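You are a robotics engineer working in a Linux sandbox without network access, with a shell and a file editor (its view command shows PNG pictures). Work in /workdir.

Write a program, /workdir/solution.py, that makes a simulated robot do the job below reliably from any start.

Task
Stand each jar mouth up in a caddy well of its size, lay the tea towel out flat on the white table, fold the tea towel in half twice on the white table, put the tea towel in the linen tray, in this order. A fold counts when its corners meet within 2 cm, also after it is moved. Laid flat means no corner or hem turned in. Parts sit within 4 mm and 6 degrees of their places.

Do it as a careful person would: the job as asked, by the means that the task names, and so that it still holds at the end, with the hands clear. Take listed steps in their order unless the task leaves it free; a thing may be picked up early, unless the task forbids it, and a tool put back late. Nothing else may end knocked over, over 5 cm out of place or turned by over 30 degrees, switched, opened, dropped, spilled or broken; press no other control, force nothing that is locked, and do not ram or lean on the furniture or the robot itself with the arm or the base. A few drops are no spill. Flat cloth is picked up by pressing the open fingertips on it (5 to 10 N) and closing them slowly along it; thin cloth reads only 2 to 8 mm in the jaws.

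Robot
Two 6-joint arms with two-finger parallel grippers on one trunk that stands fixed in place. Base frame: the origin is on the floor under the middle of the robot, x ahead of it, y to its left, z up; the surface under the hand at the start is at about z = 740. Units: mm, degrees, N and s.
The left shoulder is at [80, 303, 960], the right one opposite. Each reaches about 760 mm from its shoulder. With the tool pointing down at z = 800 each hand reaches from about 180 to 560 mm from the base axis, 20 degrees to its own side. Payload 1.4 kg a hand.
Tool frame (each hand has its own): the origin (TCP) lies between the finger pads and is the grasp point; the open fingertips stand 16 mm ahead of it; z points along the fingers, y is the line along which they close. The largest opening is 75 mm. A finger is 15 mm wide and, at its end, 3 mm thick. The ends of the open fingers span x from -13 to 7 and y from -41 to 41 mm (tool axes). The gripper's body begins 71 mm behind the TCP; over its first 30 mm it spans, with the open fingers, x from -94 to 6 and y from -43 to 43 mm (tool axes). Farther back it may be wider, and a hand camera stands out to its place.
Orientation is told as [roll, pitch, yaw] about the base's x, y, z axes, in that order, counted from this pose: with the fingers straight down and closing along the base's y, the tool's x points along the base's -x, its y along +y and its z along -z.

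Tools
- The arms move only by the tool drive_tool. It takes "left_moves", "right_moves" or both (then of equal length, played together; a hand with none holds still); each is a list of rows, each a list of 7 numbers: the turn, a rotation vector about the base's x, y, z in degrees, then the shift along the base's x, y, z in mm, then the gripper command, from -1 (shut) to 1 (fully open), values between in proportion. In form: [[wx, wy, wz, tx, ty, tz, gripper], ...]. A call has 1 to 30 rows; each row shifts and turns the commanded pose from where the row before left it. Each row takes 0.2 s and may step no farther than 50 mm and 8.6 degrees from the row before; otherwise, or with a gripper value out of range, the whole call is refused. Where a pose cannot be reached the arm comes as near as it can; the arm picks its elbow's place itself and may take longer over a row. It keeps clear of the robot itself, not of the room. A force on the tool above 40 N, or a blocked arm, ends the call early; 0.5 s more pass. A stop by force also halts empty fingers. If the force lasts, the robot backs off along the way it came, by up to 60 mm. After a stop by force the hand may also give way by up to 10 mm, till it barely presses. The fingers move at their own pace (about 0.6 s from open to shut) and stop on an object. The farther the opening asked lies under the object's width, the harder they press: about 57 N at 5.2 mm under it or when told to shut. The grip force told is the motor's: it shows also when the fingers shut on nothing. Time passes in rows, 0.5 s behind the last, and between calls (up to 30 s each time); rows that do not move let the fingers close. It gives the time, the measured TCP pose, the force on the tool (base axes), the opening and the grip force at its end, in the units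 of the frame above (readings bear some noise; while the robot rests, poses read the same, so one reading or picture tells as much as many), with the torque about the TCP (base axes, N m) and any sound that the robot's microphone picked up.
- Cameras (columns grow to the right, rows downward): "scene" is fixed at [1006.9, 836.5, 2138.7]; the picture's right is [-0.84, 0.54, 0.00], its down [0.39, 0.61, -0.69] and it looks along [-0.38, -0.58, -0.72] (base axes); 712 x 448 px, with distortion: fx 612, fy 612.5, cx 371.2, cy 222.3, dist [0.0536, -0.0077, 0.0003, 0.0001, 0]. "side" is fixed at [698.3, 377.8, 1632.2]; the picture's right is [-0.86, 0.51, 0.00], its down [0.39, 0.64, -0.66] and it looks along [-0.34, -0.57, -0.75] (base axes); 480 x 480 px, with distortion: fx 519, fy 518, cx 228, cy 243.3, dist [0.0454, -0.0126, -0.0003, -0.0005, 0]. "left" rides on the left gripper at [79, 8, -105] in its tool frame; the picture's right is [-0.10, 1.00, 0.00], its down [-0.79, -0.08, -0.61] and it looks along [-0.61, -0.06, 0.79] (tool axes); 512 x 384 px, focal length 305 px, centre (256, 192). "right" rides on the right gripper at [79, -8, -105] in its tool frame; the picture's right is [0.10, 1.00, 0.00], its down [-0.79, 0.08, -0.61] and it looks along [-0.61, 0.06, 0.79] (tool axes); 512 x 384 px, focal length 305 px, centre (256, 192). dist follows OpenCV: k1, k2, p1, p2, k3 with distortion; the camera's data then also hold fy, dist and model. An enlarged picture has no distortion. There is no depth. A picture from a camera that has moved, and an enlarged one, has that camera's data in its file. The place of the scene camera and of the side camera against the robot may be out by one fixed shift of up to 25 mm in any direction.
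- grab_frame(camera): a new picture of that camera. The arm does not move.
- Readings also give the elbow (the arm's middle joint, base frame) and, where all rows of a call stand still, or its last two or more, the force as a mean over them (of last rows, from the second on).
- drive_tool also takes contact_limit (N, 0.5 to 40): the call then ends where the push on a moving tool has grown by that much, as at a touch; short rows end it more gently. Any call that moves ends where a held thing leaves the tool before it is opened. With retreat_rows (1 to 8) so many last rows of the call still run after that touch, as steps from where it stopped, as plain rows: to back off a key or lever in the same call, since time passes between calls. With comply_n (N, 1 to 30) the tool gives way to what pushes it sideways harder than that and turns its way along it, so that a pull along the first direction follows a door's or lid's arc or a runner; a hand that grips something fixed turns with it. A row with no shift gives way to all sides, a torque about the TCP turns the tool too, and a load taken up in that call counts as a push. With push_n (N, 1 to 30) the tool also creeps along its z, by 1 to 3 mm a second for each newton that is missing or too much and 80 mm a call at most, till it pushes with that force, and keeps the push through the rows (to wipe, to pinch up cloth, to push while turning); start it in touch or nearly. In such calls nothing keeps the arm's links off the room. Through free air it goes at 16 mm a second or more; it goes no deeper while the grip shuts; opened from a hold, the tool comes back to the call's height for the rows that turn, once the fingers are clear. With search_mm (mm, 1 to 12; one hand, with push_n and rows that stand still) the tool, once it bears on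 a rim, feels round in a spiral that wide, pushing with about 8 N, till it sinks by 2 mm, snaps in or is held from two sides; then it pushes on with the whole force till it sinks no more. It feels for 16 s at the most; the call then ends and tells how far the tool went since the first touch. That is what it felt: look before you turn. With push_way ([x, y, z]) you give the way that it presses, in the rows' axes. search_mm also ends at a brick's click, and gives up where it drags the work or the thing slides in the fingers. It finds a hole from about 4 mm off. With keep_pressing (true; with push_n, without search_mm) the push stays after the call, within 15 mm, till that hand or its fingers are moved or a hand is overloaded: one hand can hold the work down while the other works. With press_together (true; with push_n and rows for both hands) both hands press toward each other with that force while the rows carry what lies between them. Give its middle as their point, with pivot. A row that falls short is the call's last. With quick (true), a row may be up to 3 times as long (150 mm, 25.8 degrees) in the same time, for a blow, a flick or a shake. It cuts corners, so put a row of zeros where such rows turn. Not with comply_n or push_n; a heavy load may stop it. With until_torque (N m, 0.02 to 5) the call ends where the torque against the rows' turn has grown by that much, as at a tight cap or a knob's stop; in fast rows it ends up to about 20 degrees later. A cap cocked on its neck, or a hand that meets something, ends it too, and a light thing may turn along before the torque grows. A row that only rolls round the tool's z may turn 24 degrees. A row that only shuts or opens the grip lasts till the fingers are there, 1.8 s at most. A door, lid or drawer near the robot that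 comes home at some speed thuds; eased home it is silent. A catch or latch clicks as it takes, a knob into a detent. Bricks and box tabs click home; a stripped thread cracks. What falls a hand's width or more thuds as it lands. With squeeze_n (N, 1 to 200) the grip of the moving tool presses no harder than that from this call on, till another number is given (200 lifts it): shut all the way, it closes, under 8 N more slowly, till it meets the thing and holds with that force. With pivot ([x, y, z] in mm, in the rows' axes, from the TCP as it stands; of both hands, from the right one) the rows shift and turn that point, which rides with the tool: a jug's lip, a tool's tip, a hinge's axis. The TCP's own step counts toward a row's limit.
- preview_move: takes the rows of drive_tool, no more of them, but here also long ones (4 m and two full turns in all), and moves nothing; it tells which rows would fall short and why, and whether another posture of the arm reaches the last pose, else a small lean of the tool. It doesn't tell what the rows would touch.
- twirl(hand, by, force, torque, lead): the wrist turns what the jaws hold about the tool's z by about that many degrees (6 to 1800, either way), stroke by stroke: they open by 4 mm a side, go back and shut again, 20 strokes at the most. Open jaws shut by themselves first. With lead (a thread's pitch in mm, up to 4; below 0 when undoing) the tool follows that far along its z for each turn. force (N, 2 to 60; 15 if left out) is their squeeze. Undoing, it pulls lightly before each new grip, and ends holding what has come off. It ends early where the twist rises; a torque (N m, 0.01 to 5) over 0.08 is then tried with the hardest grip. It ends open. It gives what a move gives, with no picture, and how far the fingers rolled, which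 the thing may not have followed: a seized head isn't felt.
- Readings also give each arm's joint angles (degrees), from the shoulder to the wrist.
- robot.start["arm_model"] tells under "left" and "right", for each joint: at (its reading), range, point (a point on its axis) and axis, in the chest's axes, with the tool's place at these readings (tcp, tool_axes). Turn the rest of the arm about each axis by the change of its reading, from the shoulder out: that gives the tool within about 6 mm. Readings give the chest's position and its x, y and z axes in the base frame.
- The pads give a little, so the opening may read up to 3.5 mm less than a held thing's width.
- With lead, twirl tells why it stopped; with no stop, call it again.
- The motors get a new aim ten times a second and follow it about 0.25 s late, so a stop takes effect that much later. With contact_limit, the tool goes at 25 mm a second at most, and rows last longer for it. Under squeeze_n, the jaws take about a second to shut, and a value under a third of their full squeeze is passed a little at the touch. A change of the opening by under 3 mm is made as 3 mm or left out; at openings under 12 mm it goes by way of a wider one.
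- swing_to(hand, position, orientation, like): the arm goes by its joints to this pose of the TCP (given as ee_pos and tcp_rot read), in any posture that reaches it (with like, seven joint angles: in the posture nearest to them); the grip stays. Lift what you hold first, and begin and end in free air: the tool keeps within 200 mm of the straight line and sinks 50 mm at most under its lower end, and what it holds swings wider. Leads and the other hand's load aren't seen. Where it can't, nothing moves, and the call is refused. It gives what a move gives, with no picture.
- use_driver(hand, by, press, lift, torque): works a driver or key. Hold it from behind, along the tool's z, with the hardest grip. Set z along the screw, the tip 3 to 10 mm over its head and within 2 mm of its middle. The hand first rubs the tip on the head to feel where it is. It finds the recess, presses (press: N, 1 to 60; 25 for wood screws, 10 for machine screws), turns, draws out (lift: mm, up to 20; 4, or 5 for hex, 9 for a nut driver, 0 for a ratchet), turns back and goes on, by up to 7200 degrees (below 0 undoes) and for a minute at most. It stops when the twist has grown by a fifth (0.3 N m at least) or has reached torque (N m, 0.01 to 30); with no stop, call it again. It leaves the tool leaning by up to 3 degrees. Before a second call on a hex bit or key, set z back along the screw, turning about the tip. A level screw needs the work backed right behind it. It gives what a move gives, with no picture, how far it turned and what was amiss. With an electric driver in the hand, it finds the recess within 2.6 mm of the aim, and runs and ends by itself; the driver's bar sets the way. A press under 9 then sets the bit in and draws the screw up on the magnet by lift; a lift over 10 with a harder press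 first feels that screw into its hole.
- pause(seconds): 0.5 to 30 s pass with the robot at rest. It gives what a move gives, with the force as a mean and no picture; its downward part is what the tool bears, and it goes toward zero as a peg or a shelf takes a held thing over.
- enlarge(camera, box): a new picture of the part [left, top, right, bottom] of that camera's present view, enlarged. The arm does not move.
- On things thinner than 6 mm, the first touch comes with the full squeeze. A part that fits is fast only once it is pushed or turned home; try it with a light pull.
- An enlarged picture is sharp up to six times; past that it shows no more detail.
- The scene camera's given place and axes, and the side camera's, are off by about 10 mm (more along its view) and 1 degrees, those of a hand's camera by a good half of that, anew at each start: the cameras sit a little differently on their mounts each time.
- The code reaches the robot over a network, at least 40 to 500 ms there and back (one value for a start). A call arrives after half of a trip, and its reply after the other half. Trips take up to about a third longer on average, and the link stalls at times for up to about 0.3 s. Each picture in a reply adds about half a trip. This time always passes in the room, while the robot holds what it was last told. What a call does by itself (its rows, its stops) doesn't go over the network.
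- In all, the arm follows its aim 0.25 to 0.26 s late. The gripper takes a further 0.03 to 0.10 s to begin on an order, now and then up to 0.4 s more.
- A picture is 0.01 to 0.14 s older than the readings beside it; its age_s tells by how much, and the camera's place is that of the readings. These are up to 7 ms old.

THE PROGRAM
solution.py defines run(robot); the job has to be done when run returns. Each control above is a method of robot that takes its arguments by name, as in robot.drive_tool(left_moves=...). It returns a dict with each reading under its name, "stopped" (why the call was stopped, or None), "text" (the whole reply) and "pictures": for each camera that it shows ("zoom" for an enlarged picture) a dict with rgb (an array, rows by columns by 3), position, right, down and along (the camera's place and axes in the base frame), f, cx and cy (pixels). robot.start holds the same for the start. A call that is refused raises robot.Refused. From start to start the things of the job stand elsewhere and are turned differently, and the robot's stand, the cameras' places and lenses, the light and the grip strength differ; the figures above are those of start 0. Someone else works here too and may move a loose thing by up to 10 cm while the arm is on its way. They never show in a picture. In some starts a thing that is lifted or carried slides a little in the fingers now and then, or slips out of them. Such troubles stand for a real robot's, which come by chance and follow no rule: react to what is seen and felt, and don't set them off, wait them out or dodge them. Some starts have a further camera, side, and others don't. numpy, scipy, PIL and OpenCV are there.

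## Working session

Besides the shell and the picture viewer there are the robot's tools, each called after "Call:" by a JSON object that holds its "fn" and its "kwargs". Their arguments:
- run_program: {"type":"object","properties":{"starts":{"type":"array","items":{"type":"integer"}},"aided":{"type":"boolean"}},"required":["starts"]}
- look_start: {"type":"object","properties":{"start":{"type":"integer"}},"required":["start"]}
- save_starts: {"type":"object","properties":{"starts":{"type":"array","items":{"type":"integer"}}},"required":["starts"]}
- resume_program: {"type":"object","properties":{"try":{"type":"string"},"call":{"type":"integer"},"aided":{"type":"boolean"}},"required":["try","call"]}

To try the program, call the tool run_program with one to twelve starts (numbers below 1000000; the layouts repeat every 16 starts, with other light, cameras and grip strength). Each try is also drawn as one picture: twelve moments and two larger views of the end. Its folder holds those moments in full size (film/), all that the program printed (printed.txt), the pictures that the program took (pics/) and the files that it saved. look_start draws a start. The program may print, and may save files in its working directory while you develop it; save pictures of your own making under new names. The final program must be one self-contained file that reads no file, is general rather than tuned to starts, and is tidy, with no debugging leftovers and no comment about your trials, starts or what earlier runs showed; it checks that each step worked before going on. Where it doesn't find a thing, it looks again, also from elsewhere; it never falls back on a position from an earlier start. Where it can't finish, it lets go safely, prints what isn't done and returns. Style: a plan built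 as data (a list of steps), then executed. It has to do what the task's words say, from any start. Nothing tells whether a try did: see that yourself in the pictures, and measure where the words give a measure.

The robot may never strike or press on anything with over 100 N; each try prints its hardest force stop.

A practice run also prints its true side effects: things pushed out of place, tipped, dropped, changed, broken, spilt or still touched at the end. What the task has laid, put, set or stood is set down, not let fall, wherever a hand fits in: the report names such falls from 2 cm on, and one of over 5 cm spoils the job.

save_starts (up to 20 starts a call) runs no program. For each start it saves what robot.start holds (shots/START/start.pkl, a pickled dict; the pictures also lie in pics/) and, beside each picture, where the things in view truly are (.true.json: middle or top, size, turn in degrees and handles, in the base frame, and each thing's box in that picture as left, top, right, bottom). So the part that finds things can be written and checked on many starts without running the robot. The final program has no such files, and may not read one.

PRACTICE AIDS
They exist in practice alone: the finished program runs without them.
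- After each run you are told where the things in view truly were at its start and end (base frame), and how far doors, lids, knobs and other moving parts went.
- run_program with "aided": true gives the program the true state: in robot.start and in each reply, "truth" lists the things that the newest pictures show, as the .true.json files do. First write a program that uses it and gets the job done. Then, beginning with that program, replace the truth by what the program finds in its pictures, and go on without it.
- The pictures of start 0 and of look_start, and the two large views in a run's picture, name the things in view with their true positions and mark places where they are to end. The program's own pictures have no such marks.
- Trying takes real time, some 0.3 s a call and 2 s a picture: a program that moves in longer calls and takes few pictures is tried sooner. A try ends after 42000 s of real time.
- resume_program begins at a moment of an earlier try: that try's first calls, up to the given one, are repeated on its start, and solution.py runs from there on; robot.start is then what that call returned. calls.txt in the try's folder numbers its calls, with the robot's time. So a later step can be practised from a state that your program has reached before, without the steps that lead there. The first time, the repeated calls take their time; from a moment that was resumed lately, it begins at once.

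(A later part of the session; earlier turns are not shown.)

View /workdir/view/a.png

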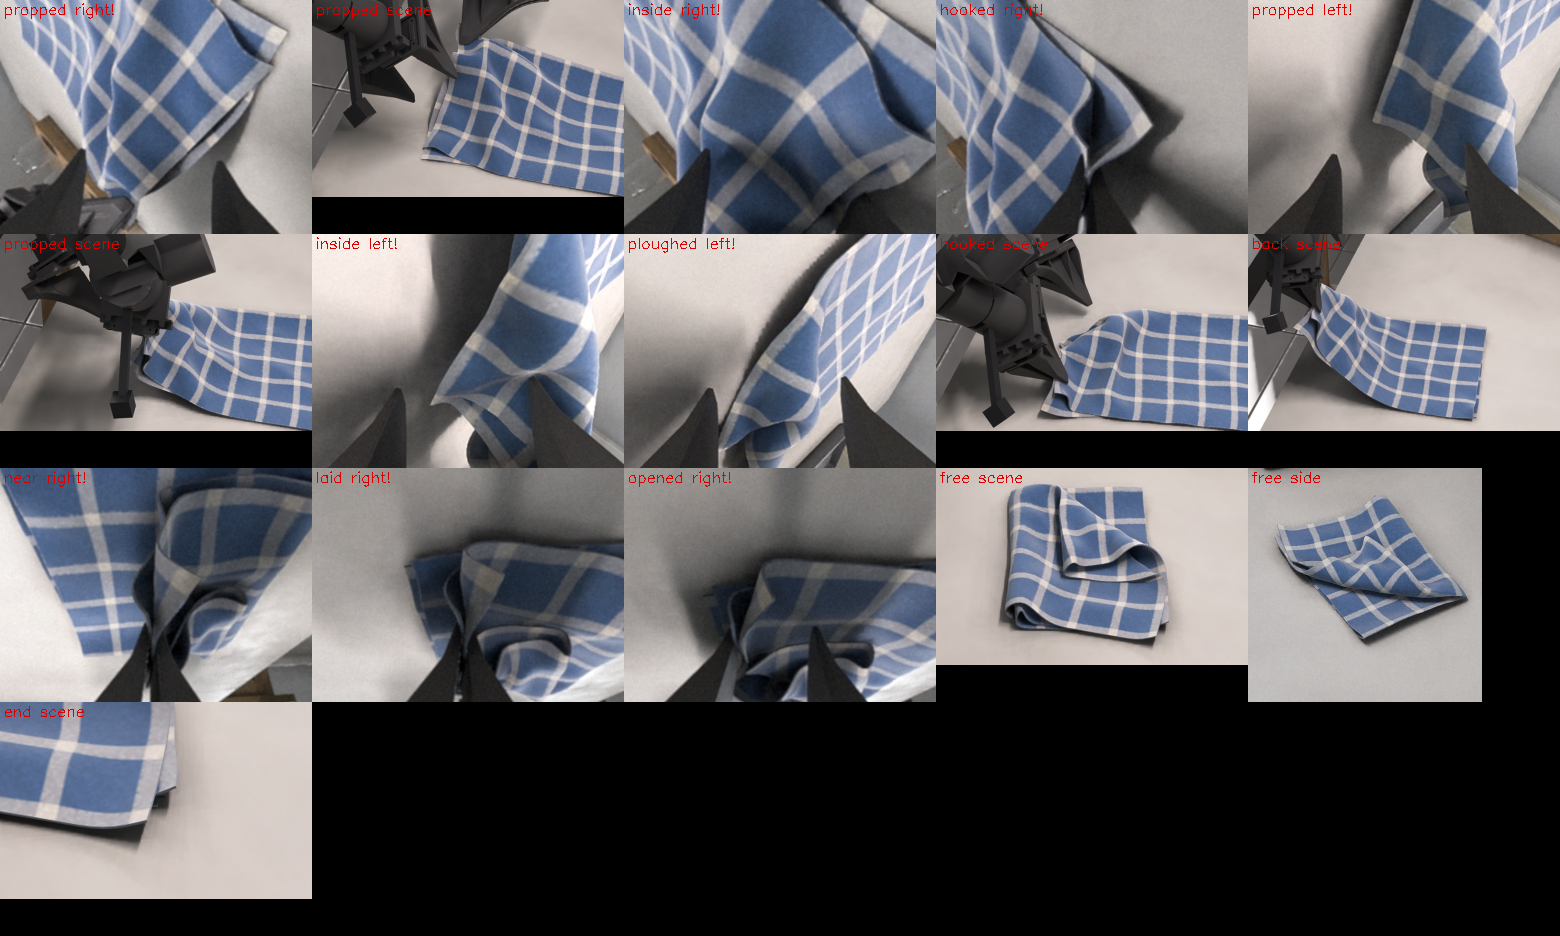

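```bash
cd /workdir
cp dev/kit5.py dev/old/kit5_h6.py; python3 - <<'G'
s=open('/workdir/dev/kit5.py').read()
head=s[:s.index('LIFTING_PINCH')]
push=s[s.index('def push_away'):s.index('def over_run')]
new='''PEEL=Pinch(opening=64,lead=32,strictness=6,within=3,drop=20,force=6,bulk=1,cant=3.2*DEG)
JAW=50.
class Over:
    """corner: the open corner at the near end"""
    def __init__(s,st,arms,corner,way,inward,size,drag):
        s.st,s.rig,s.arms,s.corner,s.way,s.inward,(s.W,s.L),s.drag=st,st.rig,arms,at_height(corner,TABLE_Z),way,inward,size,drag
    def postures(s,arm,rows,opening=0.):
        u,v,z,yaw,cant,lean=np.array(rows,float).T; B=arm is s.arms[1]; inward=s.inward*(1-2*B); hand=inward@left_of(s.way)
        tool=canted_attitude(bearing(inward)+hand*yaw*DEG,lean*DEG,-cant*DEG*hand)
        rear=s.corner+B*s.W*s.inward+np.outer(u,s.way)+np.outer(v,inward)+np.outer(z,UP)
        return arm.reach_tip(rear-hand*np.reshape(opening,(-1,1))/2*tool[...,1],tool)
    def report(s,label,paths,openings):
        r=s.st.room; (a,p),(b,q)=paths.items()
        return (label,[((m.slack(x)/DEG).round().astype(int),r.clearance(m,x,o).round().astype(int)) for (m,x),o in zip(paths.items(),openings)],gap_between(a,p,b,q,openings).round())
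A_IN=[(60,-50,40,55,58,0),(66,-42,9,55,58,0),(72,28,9,55,58,0)]
def to_corner(u,v): return [(46+u,24+v,8,50,58,0),(19+u,19+v,7,45,58,0)]
A_PROP=[(22,20,45,42,54,4),(26,22,78,34,46,12)]
def b_in(o,end): return [(-26,o.W-88,35,38,58,0),(-26,o.W-88,8,38,58,0),(22,o.W-88,8,38,58,0),(22,(o.W-88+end)/2,8,40,58,0),(21,end,7,42,58,0)]
A_DOWN=[(24,16,58,38,50,8),(20,6,24,44,56,2)]
def arc_rows(o,v=20,short=20,drop=17,end_cant=-8):
    F=o.L-o.drag; b=F-232
    return [(20,v,24,42,54,4),(20+.25*(b-20),v,50,30,44,14),(20+.62*(b-20),v,88,15,30,26),(b,v,128,5,18,34)]+[(*r[:3],0,r[3],36) for r in [(F-190,v,128,8),(F-150,v,118,0),(F-100,v,95,end_cant),(F-62,v,62,end_cant),(F-short-12,v,32,end_cant),(F-short,v,drop,end_cant)]]
def comb_rows(last,comb=(24,5)):
    u,v,z,_,cn,l=last; return [(u+comb[0]/2,v,z+2,0,cn+5,l),(u+comb[0],v,z+comb[1],0,cn+12,l),(u+comb[0],v,z+40,0,cn+18,l),(u+5,v-10,z+75,0,cn+24,l)]
def peel_of(o,cant=15):
    B=o.arms[1]; grip=o.corner+15*o.way+52*o.inward
    g=Haul(o.st,[Pull(B,grip+np.outer([0,10],UP),np.full(2,bearing(-o.inward)),10*UP)],PEEL)
    tool=B.forward(g.paths[B][SUBSTEPS])[1]; at=lambda u,v,z,k:B.reach_tip(grip+u*o.way+v*o.inward+z*UP,tilted(k*cant*DEG*o.inward)@tool)
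    return g,np.array([at(4,-12,32,.6),at(8,-22,55,1)]),np.array([at(3,-16,32,1),at(0,-8,65,1),at(0,15,110,1)])
def clamp(o,arm,row):
    u,v,z,*r=row; q=o.postures(arm,[(u,v,z+2,*r),(u,v,z+5,*r)],[JAW/2,4])
    with suppress(Slip): o.rig.follow({arm:q},speed=.15,opening=4.); o.rig.set_jaws({arm:0.})
'''+push+'''def over_run(o,tw,short=20,drop=17,comb=(24,5)):
    st,rig,(A,B)=o.st,o.rig,o.arms; g,rise,down=peel_of(o); mid=o.corner+o.W/2*o.inward+40*o.way; at=surroundings(mid,115,70)
    B.opening=PEEL.opening; st.travel(B,g.paths[B][0],rest=1); g.pinch(); rig.follow({B:rise},speed=.4)
    p=o.postures(A,A_IN,JAW); A.opening=JAW; st.travel(A,p[0],rest=1); rig.follow({A:p[1:2]},speed=.4); rig.settle({A:p[1]},within=2,tries=2)
    rig.follow({A:p[2:]},speed=.25,rest=1); tell(st,'inside',hands(st)); film(st,at,[A.name+'!'],'inside')
    rig.follow({B:down[:1]},speed=.3); rig.set_jaws({B:46.}); rig.follow({B:down[1:]},speed=.4); c=tell(st,'let go'); film(st,at,[A.name+'!','scene'],'let go')
    k=np.argsort(norm(c-o.corner))[:2]; u,v=((c[k]-o.corner)@np.array([o.way,o.inward]).T).max(0); say('shift',round(u),round(v))
    rows=to_corner(u,v); p=o.postures(A,rows,JAW); rig.follow({A:p},speed=.2,rest=1); rig.settle({A:p[-1]},within=1.5,tries=2); tell(st,'corner')
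    clamp(o,A,rows[-1]); tell(st,'hooked',hands(st)[1]); film(st,at,[A.name+'!'],'hooked')
    rig.follow({A:o.postures(A,A_PROP)},speed=.4)
    rows=b_in(o,52); p=o.postures(B,rows,JAW); B.opening=JAW; st.travel(B,p[0],rest=1); tell(st,'propped'); film(st,at,[B.name+'!','scene'],'propped')
    rig.follow({B:p[1:2]},speed=.4,rest=1); rig.settle({B:p[1]},within=2,tries=2); rig.follow({B:p[2:3]},speed=.25,rest=1); film(st,at,[B.name+'!'],'inside')
    rig.follow({B:p[3:],A:o.postures(A,A_DOWN)},speed=.2,rest=2); tell(st,'ploughed'); film(st,at,[B.name+'!'],'ploughed')
    clamp(o,B,rows[-1]); tell(st,'hooked',hands(st)); film(st,at,['scene'],'hooked')
    rows=arc_rows(o,short=short,drop=drop); gap=52+6-20; paths={A:o.postures(A,rows),B:o.postures(B,[(u,gap-6,*r) for u,v,*r in rows])}
    rig.follow({a:q[:4] for a,q in paths.items()},speed=.4); tell(st,'back',round(norm(A.tip-B.tip))); at=surroundings(mid+(o.L/2-o.drag)*o.way,130,110); film(st,at,['scene'],'back')
    rig.follow({a:q[4:8] for a,q in paths.items()},speed=.4,rest=2); c=tell(st,'near',hands(st)); film(st,at,[A.name+'!'],'near')
    far=o.corner+(o.L-o.drag)*o.way; k=np.argsort(c[:,2])[:2]; sh=at_height(c[k].mean(0)-far,0.); sh+=(((c[k]-far)@o.inward).max()-sh@o.inward)*o.inward; say('shift',sh.round())
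    paths={a:a.shift_tip(q[8:],sh) for a,q in paths.items()}
    rig.follow(paths,speed=.25,rest=2); rig.settle({a:q[-1] for a,q in paths.items()},within=2.5,tries=2); tell(st,'laid',hands(st))
    o.corner=o.corner+sh; own=lambda a,rows:[(u,gap-6 if a is B else v,*r) for u,v,*r in rows]
    with suppress(Slip): rig.follow({a:o.postures(a,own(a,rows[-1:]),36) for a in o.arms},speed=.1,opening=36.)
    tell(st,'opened'); film(st,at,[A.name+'!'],'opened')
    rig.follow({a:o.postures(a,own(a,comb_rows(rows[-1],comb)),36) for a in o.arms},speed=.25)
    c=loc(st,o.way,'released'); st.park(); film(st,surroundings(at_height(c.mean(0),TABLE_Z)-75*o.way+90*o.inward,115),['scene','side'],'free'); film(st,surroundings(c.mean(0),45),['scene'],'end')
'''
open('/workdir/dev/kit5.py','w').write(head+new)
G
cat > dev/t50.py <<'G'
import sys,pickle,numpy as np; sys.path.insert(0,'/workdir/dev'); import sol; from sol import *
sys.modules['__main__'].__dict__.update({k:v for k,v in sol.__dict__.items() if isinstance(v,type)})
np.set_printoptions(precision=1,suppress=True,linewidth=200,legacy='1.25')
exec(open('/workdir/dev/kit5.py').read())
st,known=pickle.load(open('/workdir/runs/026_start1/t325.pk','rb')); X=float(sys.argv[1]); Y=float(sys.argv[2])
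way=heading(3*DEG); o=Over(st,st.arms[::-1],np.array([X,Y,740.]),way,left_of(way),(192,312),X+312-545); A,B=o.arms
g,rise,down=peel_of(o); print(g.cost,B.forward(rise[1])[1].round(2).tolist())
for a in o.arms: print(a.forward(o.postures(a,A_IN[:1])[0])[1].round(2).tolist(), a.tip_at(o.postures(a,A_IN[:1],50))-a.tip_at(o.postures(a,A_IN[:1])))
p=o.postures(A,A_IN,JAW); print(o.report('A',{A:p,B:np.tile(rise[1],(3,1))},(JAW,4)))
print(o.report('down',{A:p[[2,2,2]],B:down},(JAW,46)))
print(o.report('corner',{A:o.postures(A,to_corner(0,0),JAW),B:down[[2,2]]},(JAW,46)))
print(o.report('B',{A:o.postures(A,A_PROP[1:]*3+A_DOWN),B:o.postures(B,b_in(o,52),JAW)},(4,JAW)))
rows=arc_rows(o); paths={A:o.postures(A,rows),B:o.postures(B,[(u,32,*r) for u,v,*r in rows])}; print(o.report('arc',paths,(4,4)))
print(o.report('comb',{a:o.postures(a,comb_rows(rows[-1]),36) for a in o.arms},(36,36)))
G
cd dev; python3 t50.py 400 -95
```

```text
0.5004156209543469 [[-0.93, -0.05, 0.35], [-0.12, 0.98, -0.17], [-0.33, -0.2, -0.92]]
[[0.85, -0.28, 0.45], [-0.53, -0.45, 0.72], [0.0, -0.85, -0.53]] [[ 7.  11.2 21.2]]
[[0.79, 0.33, 0.52], [0.62, -0.42, -0.67], [-0.0, 0.85, -0.53]] [[  8.2 -10.4  21.2]]
('A', [(array([-5, -4,  5]), array([51, 20, 20])), (array([50, 50, 50]), array([79, 79, 79]))], array([ 31.,  36., -12.]))
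('down', [(array([5, 5, 5]), array([20, 20, 20])), (array([55, 54, 48]), array([52, 77, 87]))], array([-24., -16.,   8.]))
('corner', [(array([10, 16]), array([19, 14])), (array([48, 48]), array([87, 87]))], array([15., 30.]))
('B', [(array([19, 19, 19, 17, 13]), array([95, 95, 95, 60, 12])), (array([24, 25, 30, 25, 20]), array([ -8, -24,  12,   9,   5]))], array([ 5., 18.,  9., 21., 60.]))
('arc', [(array([16, 16, 22, 26, 42, 45, 30, 28, 23, 16]), array([ 20,  59,  69,  78, 127, 120, 101,  69,  41,  28])), (array([15, 16, 22, 26, 39, 49, 39, 38, 35, 30]), array([  8,  52,  61,  68, 117, 121, 106,  86,  56,  41]))], array([82., 67., 61., 71., 75., 75., 75., 75., 75., 75.]))
('comb', [(array([ 8, 22, 34, 41]), array([ 30,  35,  68, 100])), (array([27, 36, 45, 48]), array([ 42,  47,  82, 106]))], array([ 87.,  87.,  87., 107.]))
```

```bash
cd /workdir/dev; cat > t51.py <<'G'
exec(open('t50.py').read().split('g,rise')[0])
grip=o.corner+15*o.way+52*o.inward
for ue,yaw in ((72,47),(82,47),(72,52)):
  p=o.postures(A,[(ue-12,-50,40,yaw,58,0),(ue-6,-42,9,yaw,58,0),(ue,28,9,yaw,58,0)],JAW); print(ue,yaw,(A.slack(p)/DEG).round())
  for lean in (20,0,-15):
    out=[]
    for cant in (15,30,45):
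      T=canted_attitude(bearing(o.way),lean*DEG,-cant*DEG); q=B.reach_tip(grip+np.array([[8,-22,55],[3,-16,36]]),np.array([T,T]))
      out.append((cant,int(B.slack(q).min()/DEG),int(gap_between(A,p,B,q[0],(JAW,4)).min()),int(gap_between(A,p[2],B,q[1],(JAW,40)))))
    print('   lean',lean,T[:,2].round(1),out)
for tilt in (58,52):
 for yaw in (38,48):
  for ap in ((34,46,12),(20,35,24),(40,52,5)):
    rows=[(-26,o.W-88,35,yaw,tilt,0),(-26,o.W-88,8,yaw,tilt,0),(22,o.W-88,8,yaw,tilt,0),(21,52,7,yaw,tilt,0)]
    r=o.report('B',{A:o.postures(A,[(26,22,78,*ap)]*3+A_DOWN[1:]),B:o.postures(B,rows,JAW)},(4,JAW)); print(tilt,yaw,ap,r[1][1],r[2])
G
python3 t51.py 425 -95
```

```text
72 47 [ 3.  4. 11.]
   lean 20 [ 0.4 -0.6 -0.7] [(15, 47, -16, -20), (30, 64, -11, -19), (45, 55, -14, -15)]
   lean 0 [ 0.  -0.7 -0.7] [(15, 7, -14, -10), (30, 35, -9, -13), (45, 42, -7, -5)]
   lean -15 [-0.2 -0.7 -0.7] [(15, -16, -11, -13), (30, -16, -7, -13), (45, 15, -6, -5)]
82 47 [ 3.  4. 11.]
   lean 20 [ 0.4 -0.6 -0.7] [(15, 47, -25, -26), (30, 64, -16, -26), (45, 55, -17, -16)]
   lean 0 [ 0.  -0.7 -0.7] [(15, 7, -10, -12), (30, 35, -7, -12), (45, 42, -5, -8)]
   lean -15 [-0.2 -0.7 -0.7] [(15, -16, -16, -18), (30, -16, -6, -17), (45, 15, -8, -3)]
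72 52 [-2. -1.  7.]
   lean 20 [ 0.4 -0.6 -0.7] [(15, 47, -13, -21), (30, 64, -8, -14), (45, 55, -9, -13)]
   lean 0 [ 0.  -0.7 -0.7] [(15, 7, -14, -9), (30, 35, -7, -11), (45, 42, -5, -7)]
   lean -15 [-0.2 -0.7 -0.7] [(15, -16, -8, -12), (30, -16, -9, -11), (45, 15, -4, -6)]
58 38 (34, 46, 12) (array([28, 28, 32, 24]), array([10, -6, 19, 18])) [ 5. 18.  9. 55.]
58 38 (20, 35, 24) (array([28, 28, 32, 24]), array([10, -6, 19, 18])) [20. 39. 24. 55.]
58 38 (40, 52, 5) (array([28, 28, 32, 24]), array([10, -6, 19, 18])) [ 2.  6.  5. 55.]
58 48 (34, 46, 12) (array([24, 24, 25, 21]), array([13, -1, 19, 18])) [19. 28. 16. 67.]
58 48 (20, 35, 24) (array([24, 24, 25, 21]), array([13, -1, 19, 18])) [31. 48. 29. 67.]
58 48 (40, 52, 5) (array([24, 24, 25, 21]), array([13, -1, 19, 18])) [16. 18. 12. 67.]
52 38 (34, 46, 12) (array([32, 32, 33, 29]), array([33, 15, 24, 23])) [-4. 10.  3. 53.]
52 38 (20, 35, 24) (array([32, 32, 33, 29]), array([33, 15, 24, 23])) [11. 31. 14. 53.]
52 38 (40, 52, 5) (array([32, 32, 33, 29]), array([33, 15, 24, 23])) [-6. -4. -0. 53.]
52 48 (34, 46, 12) (array([28, 28, 25, 21]), array([36, 18, 24, 23])) [ 9. 19. 11. 62.]
52 48 (20, 35, 24) (array([28, 28, 25, 21]), array([36, 18, 24, 23])) [22. 39. 23. 62.]
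52 48 (40, 52, 5) (array([28, 28, 25, 21]), array([36, 18, 24, 23])) [ 7.  8.  9. 62.]
```

```bash
cd /workdir; python3 - <<'G'
s=open('/workdir/dev/kit5.py').read()
s=s.replace("tool=canted_attitude(bearing(inward)+hand*yaw*DEG,lean*DEG,-cant*DEG*hand)","tool=canted_attitude(bearing(-inward)+hand*yaw*DEG,-lean*DEG,cant*DEG*hand)").replace("rear-hand*np.reshape","rear+hand*np.reshape")
s=s.replace("A_IN=[(60,-50,40,55,58,0),(66,-42,9,55,58,0),(72,28,9,55,58,0)]","A_IN=[(70,-50,40,88,58,0),(72,-42,9,88,58,0),(72,28,9,88,58,0)]")
s=s.replace("[(46+u,24+v,8,50,58,0),(19+u,19+v,7,45,58,0)]","[(48+u,25+v,8,72,58,0),(28+u,22+v,8,55,58,0),(20+u,18+v,7,38,58,0)]")
s=s.replace("A_PROP=[(22,20,45,42,54,4),(26,22,78,34,46,12)]","A_PROP=[(22,20,45,42,56,0),(26,22,78,45,54,0)]").replace("A_DOWN=[(24,16,58,38,50,8),(20,6,24,44,56,2)]","A_DOWN=[(24,16,58,42,55,0),(20,6,24,40,56,0)]")
s=s.replace("[(20,v,24,42,54,4),(20+.25*(b-20),v,50,30,44,14),(20+.62*(b-20),v,88,15,30,26),(b,v,128,5,18,34)]+[(*r[:3],0,r[3],36)","[(20,v,24,38,54,2),(20+.25*(b-20),v,50,28,44,10),(20+.62*(b-20),v,88,15,30,20),(b,v,128,5,18,28)]+[(*r[:3],0,r[3],30)")
open('/workdir/dev/kit5.py','w').write(s)
s=open('/workdir/dev/t50.py').read().replace("B:down[[2,2]]","B:down[[2,2,2]]"); open('/workdir/dev/t50.py','w').write(s)
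G
cd dev; python3 t50.py 400 -95;  python3 t50.py 375 -95
```

```text
0.5004156209543469 [[-0.93, -0.05, 0.35], [-0.12, 0.98, -0.17], [-0.33, -0.2, -0.92]]
[[-1.0, -0.01, -0.01], [-0.02, 0.53, 0.85], [-0.0, 0.85, -0.53]] [[-0.2 13.2 21.2]]
[[-1.0, -0.05, 0.07], [-0.09, 0.53, -0.84], [0.0, -0.85, -0.53]] [[  1.2 -13.2  21.2]]
('A', [(array([23, 23, 25]), array([44, 20, 20])), (array([50, 50, 50]), array([79, 79, 79]))], array([61., 60., 31.]))
('down', [(array([25, 25, 25]), array([20, 20, 20])), (array([55, 54, 48]), array([52, 77, 87]))], array([19., 39., 61.]))
('corner', [(array([32, 33, 22]), array([19, 19, 18])), (array([48, 48, 48]), array([87, 87, 87]))], array([44., 36., 38.]))
('B', [(array([25, 25, 25, 22, 20]), array([80, 80, 80, 62, 29])), (array([18, 19, 22, 24, 22]), array([19,  7, 19, 19, 18]))], array([36., 48., 37., 54., 85.]))
('arc', [(array([22, 20, 21, 10,  7, 10, 12, 13, 14, 14]), array([ 36,  65,  85,  78, 125, 118, 100,  73,  43,  28])), (array([18, 17,  9, -4, -6, -2,  2,  4,  5,  5]), array([ 36,  59,  81,  65, 106, 121, 106,  73,  43,  28]))], array([90., 69., 54., 64., 67., 67., 67., 67., 67., 67.]))
('comb', [(array([14, 14, 14, 15]), array([30, 35, 68, 94])), (array([7, 8, 8, 8]), array([ 30,  35,  68, 101]))], array([79., 79., 79., 99.]))
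0.37153134313745806 [[-0.98, -0.05, 0.18], [-0.09, 0.98, -0.19], [-0.17, -0.2, -0.96]]
[[-1.0, -0.01, -0.01], [-0.02, 0.53, 0.85], [-0.0, 0.85, -0.53]] [[-0.2 13.2 21.2]]
[[-1.0, -0.05, 0.07], [-0.09, 0.53, -0.84], [-0.0, -0.85, -0.53]] [[  1.2 -13.2  21.2]]
('A', [(array([23, 23, 25]), array([44, 20, 20])), (array([43, 43, 43]), array([79, 79, 79]))], array([55., 58., 21.]))
('down', [(array([25, 25, 25]), array([20, 20, 20])), (array([48, 44, 38]), array([52, 73, 92]))], array([ 9., 29., 60.]))
('corner', [(array([33, 27, 16]), array([19, 19, 18])), (array([38, 38, 38]), array([92, 92, 92]))], array([44., 36., 38.]))
('B', [(array([19, 19, 19, 16, 15]), array([56, 56, 56, 52, 29])), (array([14, 15, 21, 20, 17]), array([  4, -14,  19,  19,  18]))], array([36., 48., 37., 54., 85.]))
('arc', [(array([16, 16, 19,  9,  7,  9, 12, 13, 13, 14]), array([ 36,  47,  78,  78, 125, 118, 100,  73,  43,  28])), (array([13, 13,  8, -4, -5, -2,  2,  4,  5,  5]), array([ 20,  40,  74,  65, 106, 121, 106,  73,  43,  28]))], array([90., 69., 54., 64., 67., 67., 67., 67., 67., 67.]))
('comb', [(array([14, 14, 14, 15]), array([30, 35, 68, 95])), (array([8, 8, 8, 8]), array([ 30,  35,  68, 101]))], array([79., 79., 79., 99.]))
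```

```bash
cd /workdir; python3 - <<'G'
s=open('/workdir/dev/kit5.py').read()
s=s.replace("[(-26,o.W-88,35,38,58,0),(-26,o.W-88,8,38,58,0),(22,o.W-88,8,38,58,0),(22,(o.W-88+end)/2,8,40,58,0),(21,end,7,42,58,0)]","[(-24,o.W-88,35,46,56,0),(-22,o.W-88,8,46,56,0),(22,o.W-88,8,44,57,0),(22,(o.W-88+end)/2,8,42,58,0),(21,end,7,40,58,0)]")
s=s.replace("(20+.62*(b-20),v,88,15,30,20),(b,v,128,5,18,28)]+[(*r[:3],0,r[3],30)","(20+.62*(b-20),v,88,22,30,18),(b,v,128,18,18,26)]+[(*r[:3],(18 if r[2]>120 else 10),r[3],30)")
s=s.replace("(u+comb[0]/2,v,z+2,0,cn+5,l),(u+comb[0],v,z+comb[1],0,cn+12,l),(u+comb[0],v,z+40,0,cn+18,l),(u+5,v-10,z+75,0,cn+24,l)","(u+comb[0]/2,v,z+2,_,cn+5,l),(u+comb[0],v,z+comb[1],_,cn+12,l),(u+comb[0],v,z+40,_,cn+18,l),(u+5,v-10,z+75,_,cn+24,l)")
open('/workdir/dev/kit5.py','w').write(s)
s=open('/workdir/dev/x_r.py').read().replace('[92,0,0]','[114,-8,0]').replace('312-537','312-545'); open('/workdir/dev/x_r.py','w').write(s)
G
cd dev; python3 t50.py 400 -95 | tail -6; cd ..; python3 build.py x_r.py
```

```text
('A', [(array([23, 23, 25]), array([44, 20, 20])), (array([50, 50, 50]), array([79, 79, 79]))], array([61., 60., 31.]))
('down', [(array([25, 25, 25]), array([20, 20, 20])), (array([55, 54, 48]), array([52, 77, 87]))], array([19., 39., 61.]))
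('corner', [(array([32, 33, 22]), array([19, 19, 18])), (array([48, 48, 48]), array([87, 87, 87]))], array([44., 36., 38.]))
('B', [(array([25, 25, 25, 22, 20]), array([80, 80, 80, 62, 29])), (array([21, 23, 27, 24, 21]), array([34, 21, 20, 19, 18]))], array([47., 56., 47., 58., 80.]))
('arc', [(array([22, 20, 25, 25, 29, 22, 20, 17, 10, -6]), array([ 36,  65,  83,  93, 121, 113,  92,  73,  43,  28])), (array([18, 17, 16, 11, 17, 11, 14, 15, 17, 17]), array([ 36,  59,  78,  79, 123, 117,  99,  73,  43,  28]))], array([90., 69., 65., 77., 81., 67., 59., 59., 59., 59.]))
('comb', [(array([-17,  -2,  18,  27]), array([24, 35, 63, 86])), (array([14, 19, 19, 20]), array([30, 35, 68, 95]))], array([ 72.,  76.,  82., 108.]))
3333 lines
```

Call:
{"fn": "resume_program", "kwargs": {"try": "053_start1", "call": 377, "aided": true}}

```text
start 1: the program ran to its end; ended at 935 s after 66 calls; force stops 0; side effects: none; picture: runs/069_start1/film.png
truly, at the start (base frame, mm): jar caddy middle [563.0, 397.0, 757.0], turned -108.0 degrees; small washed jar middle [315.0, 358.0, 773.0], turned 122.0 degrees; small washed jar middle [332.0, 94.0, 773.0], turned -70.0 degrees; large washed jar middle [498.0, 188.0, 787.0], turned 0.0 degrees; large washed jar middle [415.0, 139.0, 787.0], turned -31.0 degrees; tea towel middle [500.0, -30.0, 761.0], its own corners [[495.0, -18.0, 745.0], [471.0, -165.0, 755.0], [515.0, -67.0, 799.0], [549.0, 115.0, 741.0]], 24% lying open; white table top [542.0, -35.0, 740.0], turned 90.0 degrees; tray top [442.0, -355.0, 744.0], turned -90.0 degrees; linen tray middle [442.0, -355.0, 752.0], turned -90.0 degrees
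truly, at the end (base frame, mm): jar caddy middle [559.0, 400.0, 757.0], turned -108.0 degrees; small washed jar middle [512.0, 415.0, 783.0], turned 52.0 degrees; small washed jar middle [453.0, 433.0, 783.0], turned -5.0 degrees; large washed jar middle [581.0, 392.0, 797.0], turned 5.0 degrees; large washed jar middle [655.0, 369.0, 797.0], turned -1.0 degrees; tea towel middle [454.0, -101.0, 751.0], its own corners [[508.0, -205.0, 747.0], [531.0, -104.0, 756.0], [514.0, -188.0, 743.0], [522.0, -180.0, 741.0]], 21% lying open; white table top [542.0, -35.0, 740.0], turned 90.0 degrees; tray top [442.0, -355.0, 744.0], turned -90.0 degrees; linen tray middle [442.0, -355.0, 752.0], turned -90.0 degrees
```

```bash
cd /workdir; dev/r2.sh 1
```

```text
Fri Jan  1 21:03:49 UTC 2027
runs/069_start1/
VARIANT 4
run [[395 -93 1] [392 -100 2] [701 -70 5] [703 -62 1]] [8 9 310 310 307 314] [13.7 0 13.7 0] 
slid [[395 -93 1] [392 -100 2] [701 -70 5] [703 -62 1]] [8 9 310 310 307 314]
pinch [[ 3 11 10]] [[395 -64 12] [393 -64 26] [697 -72 4] [701 -63 1]] [14 11 306 304 301 309] [3.5 21 13.7 0]
inside [l [413 -57 49] -2 3.5 21 r [462 -48 27] -2 49.5 0] [[397 -58 52] [395 -56 65] [678 -79 7] [694 -65 5]] [13 21 301 289 285 305]
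let go [[400 -95 1] [387 -9 21] [683 -77 1] [695 -65 4]] [89 17 297 304 283 314]
shift 5 84
corner [[356 -17 27] [378 67 23] [646 -80 1] [662 -73 3]] [86 18 312 306 298 317]
hooked r [410 12 13] 2 2.0 60 [[360 -15 38] [383 69 25] [646 -80 1] [662 -73 4]] [87 18 309 303 296 313]
propped [[374 -98 110] [379 -25 77] [654 -102 2] [665 -91 3]] [80 16 310 295 300 302]
ploughed [[364 -111 53] [380 -28 25] [656 -101 2] [667 -91 3]] [89 15 308 286 297 294]
hooked [l [400 50 12] 2 0.0 46 r [410 -86 20] 2 2.0 60] [[364 -111 53] [380 -28 25] [656 -101 2] [667 -91 3]] [89 15 308 286 297 294]
back 141 [[295 -100 185] [288 -30 148] [502 -167 2] [514 -159 3]] [79 14 290 293 284 297]
near [l [464 75 62] 1 0.0 46 r [480 -63 62] 0 2.0 60] [[490 -76 127] [483 -2 49] [504 -166 3] [514 -159 3]] [108 12 151 171 154 166]
shift [-36. -81. 0]
laid [l [474 -2 17] 1 0.0 46 r [ 480 -142 17] 3 2.0 60] [[492 -155 83] [515 -90 22] [516 -180 6] [525 -172 3]] [92 12 88 91 84 86]
opened [[509 -164 81] [525 -90 13] [517 -180 3] [525 -171 3]] [101 11 80 90 80 82]
released [[497 -153 104] [538 -92 5] [519 -179 3] [527 -170 3]] [123 11 107 88 107 79]
local [[-24 -2 75] [23 54 -24] [-4 -30 -26] [5 -22 -26]]
```

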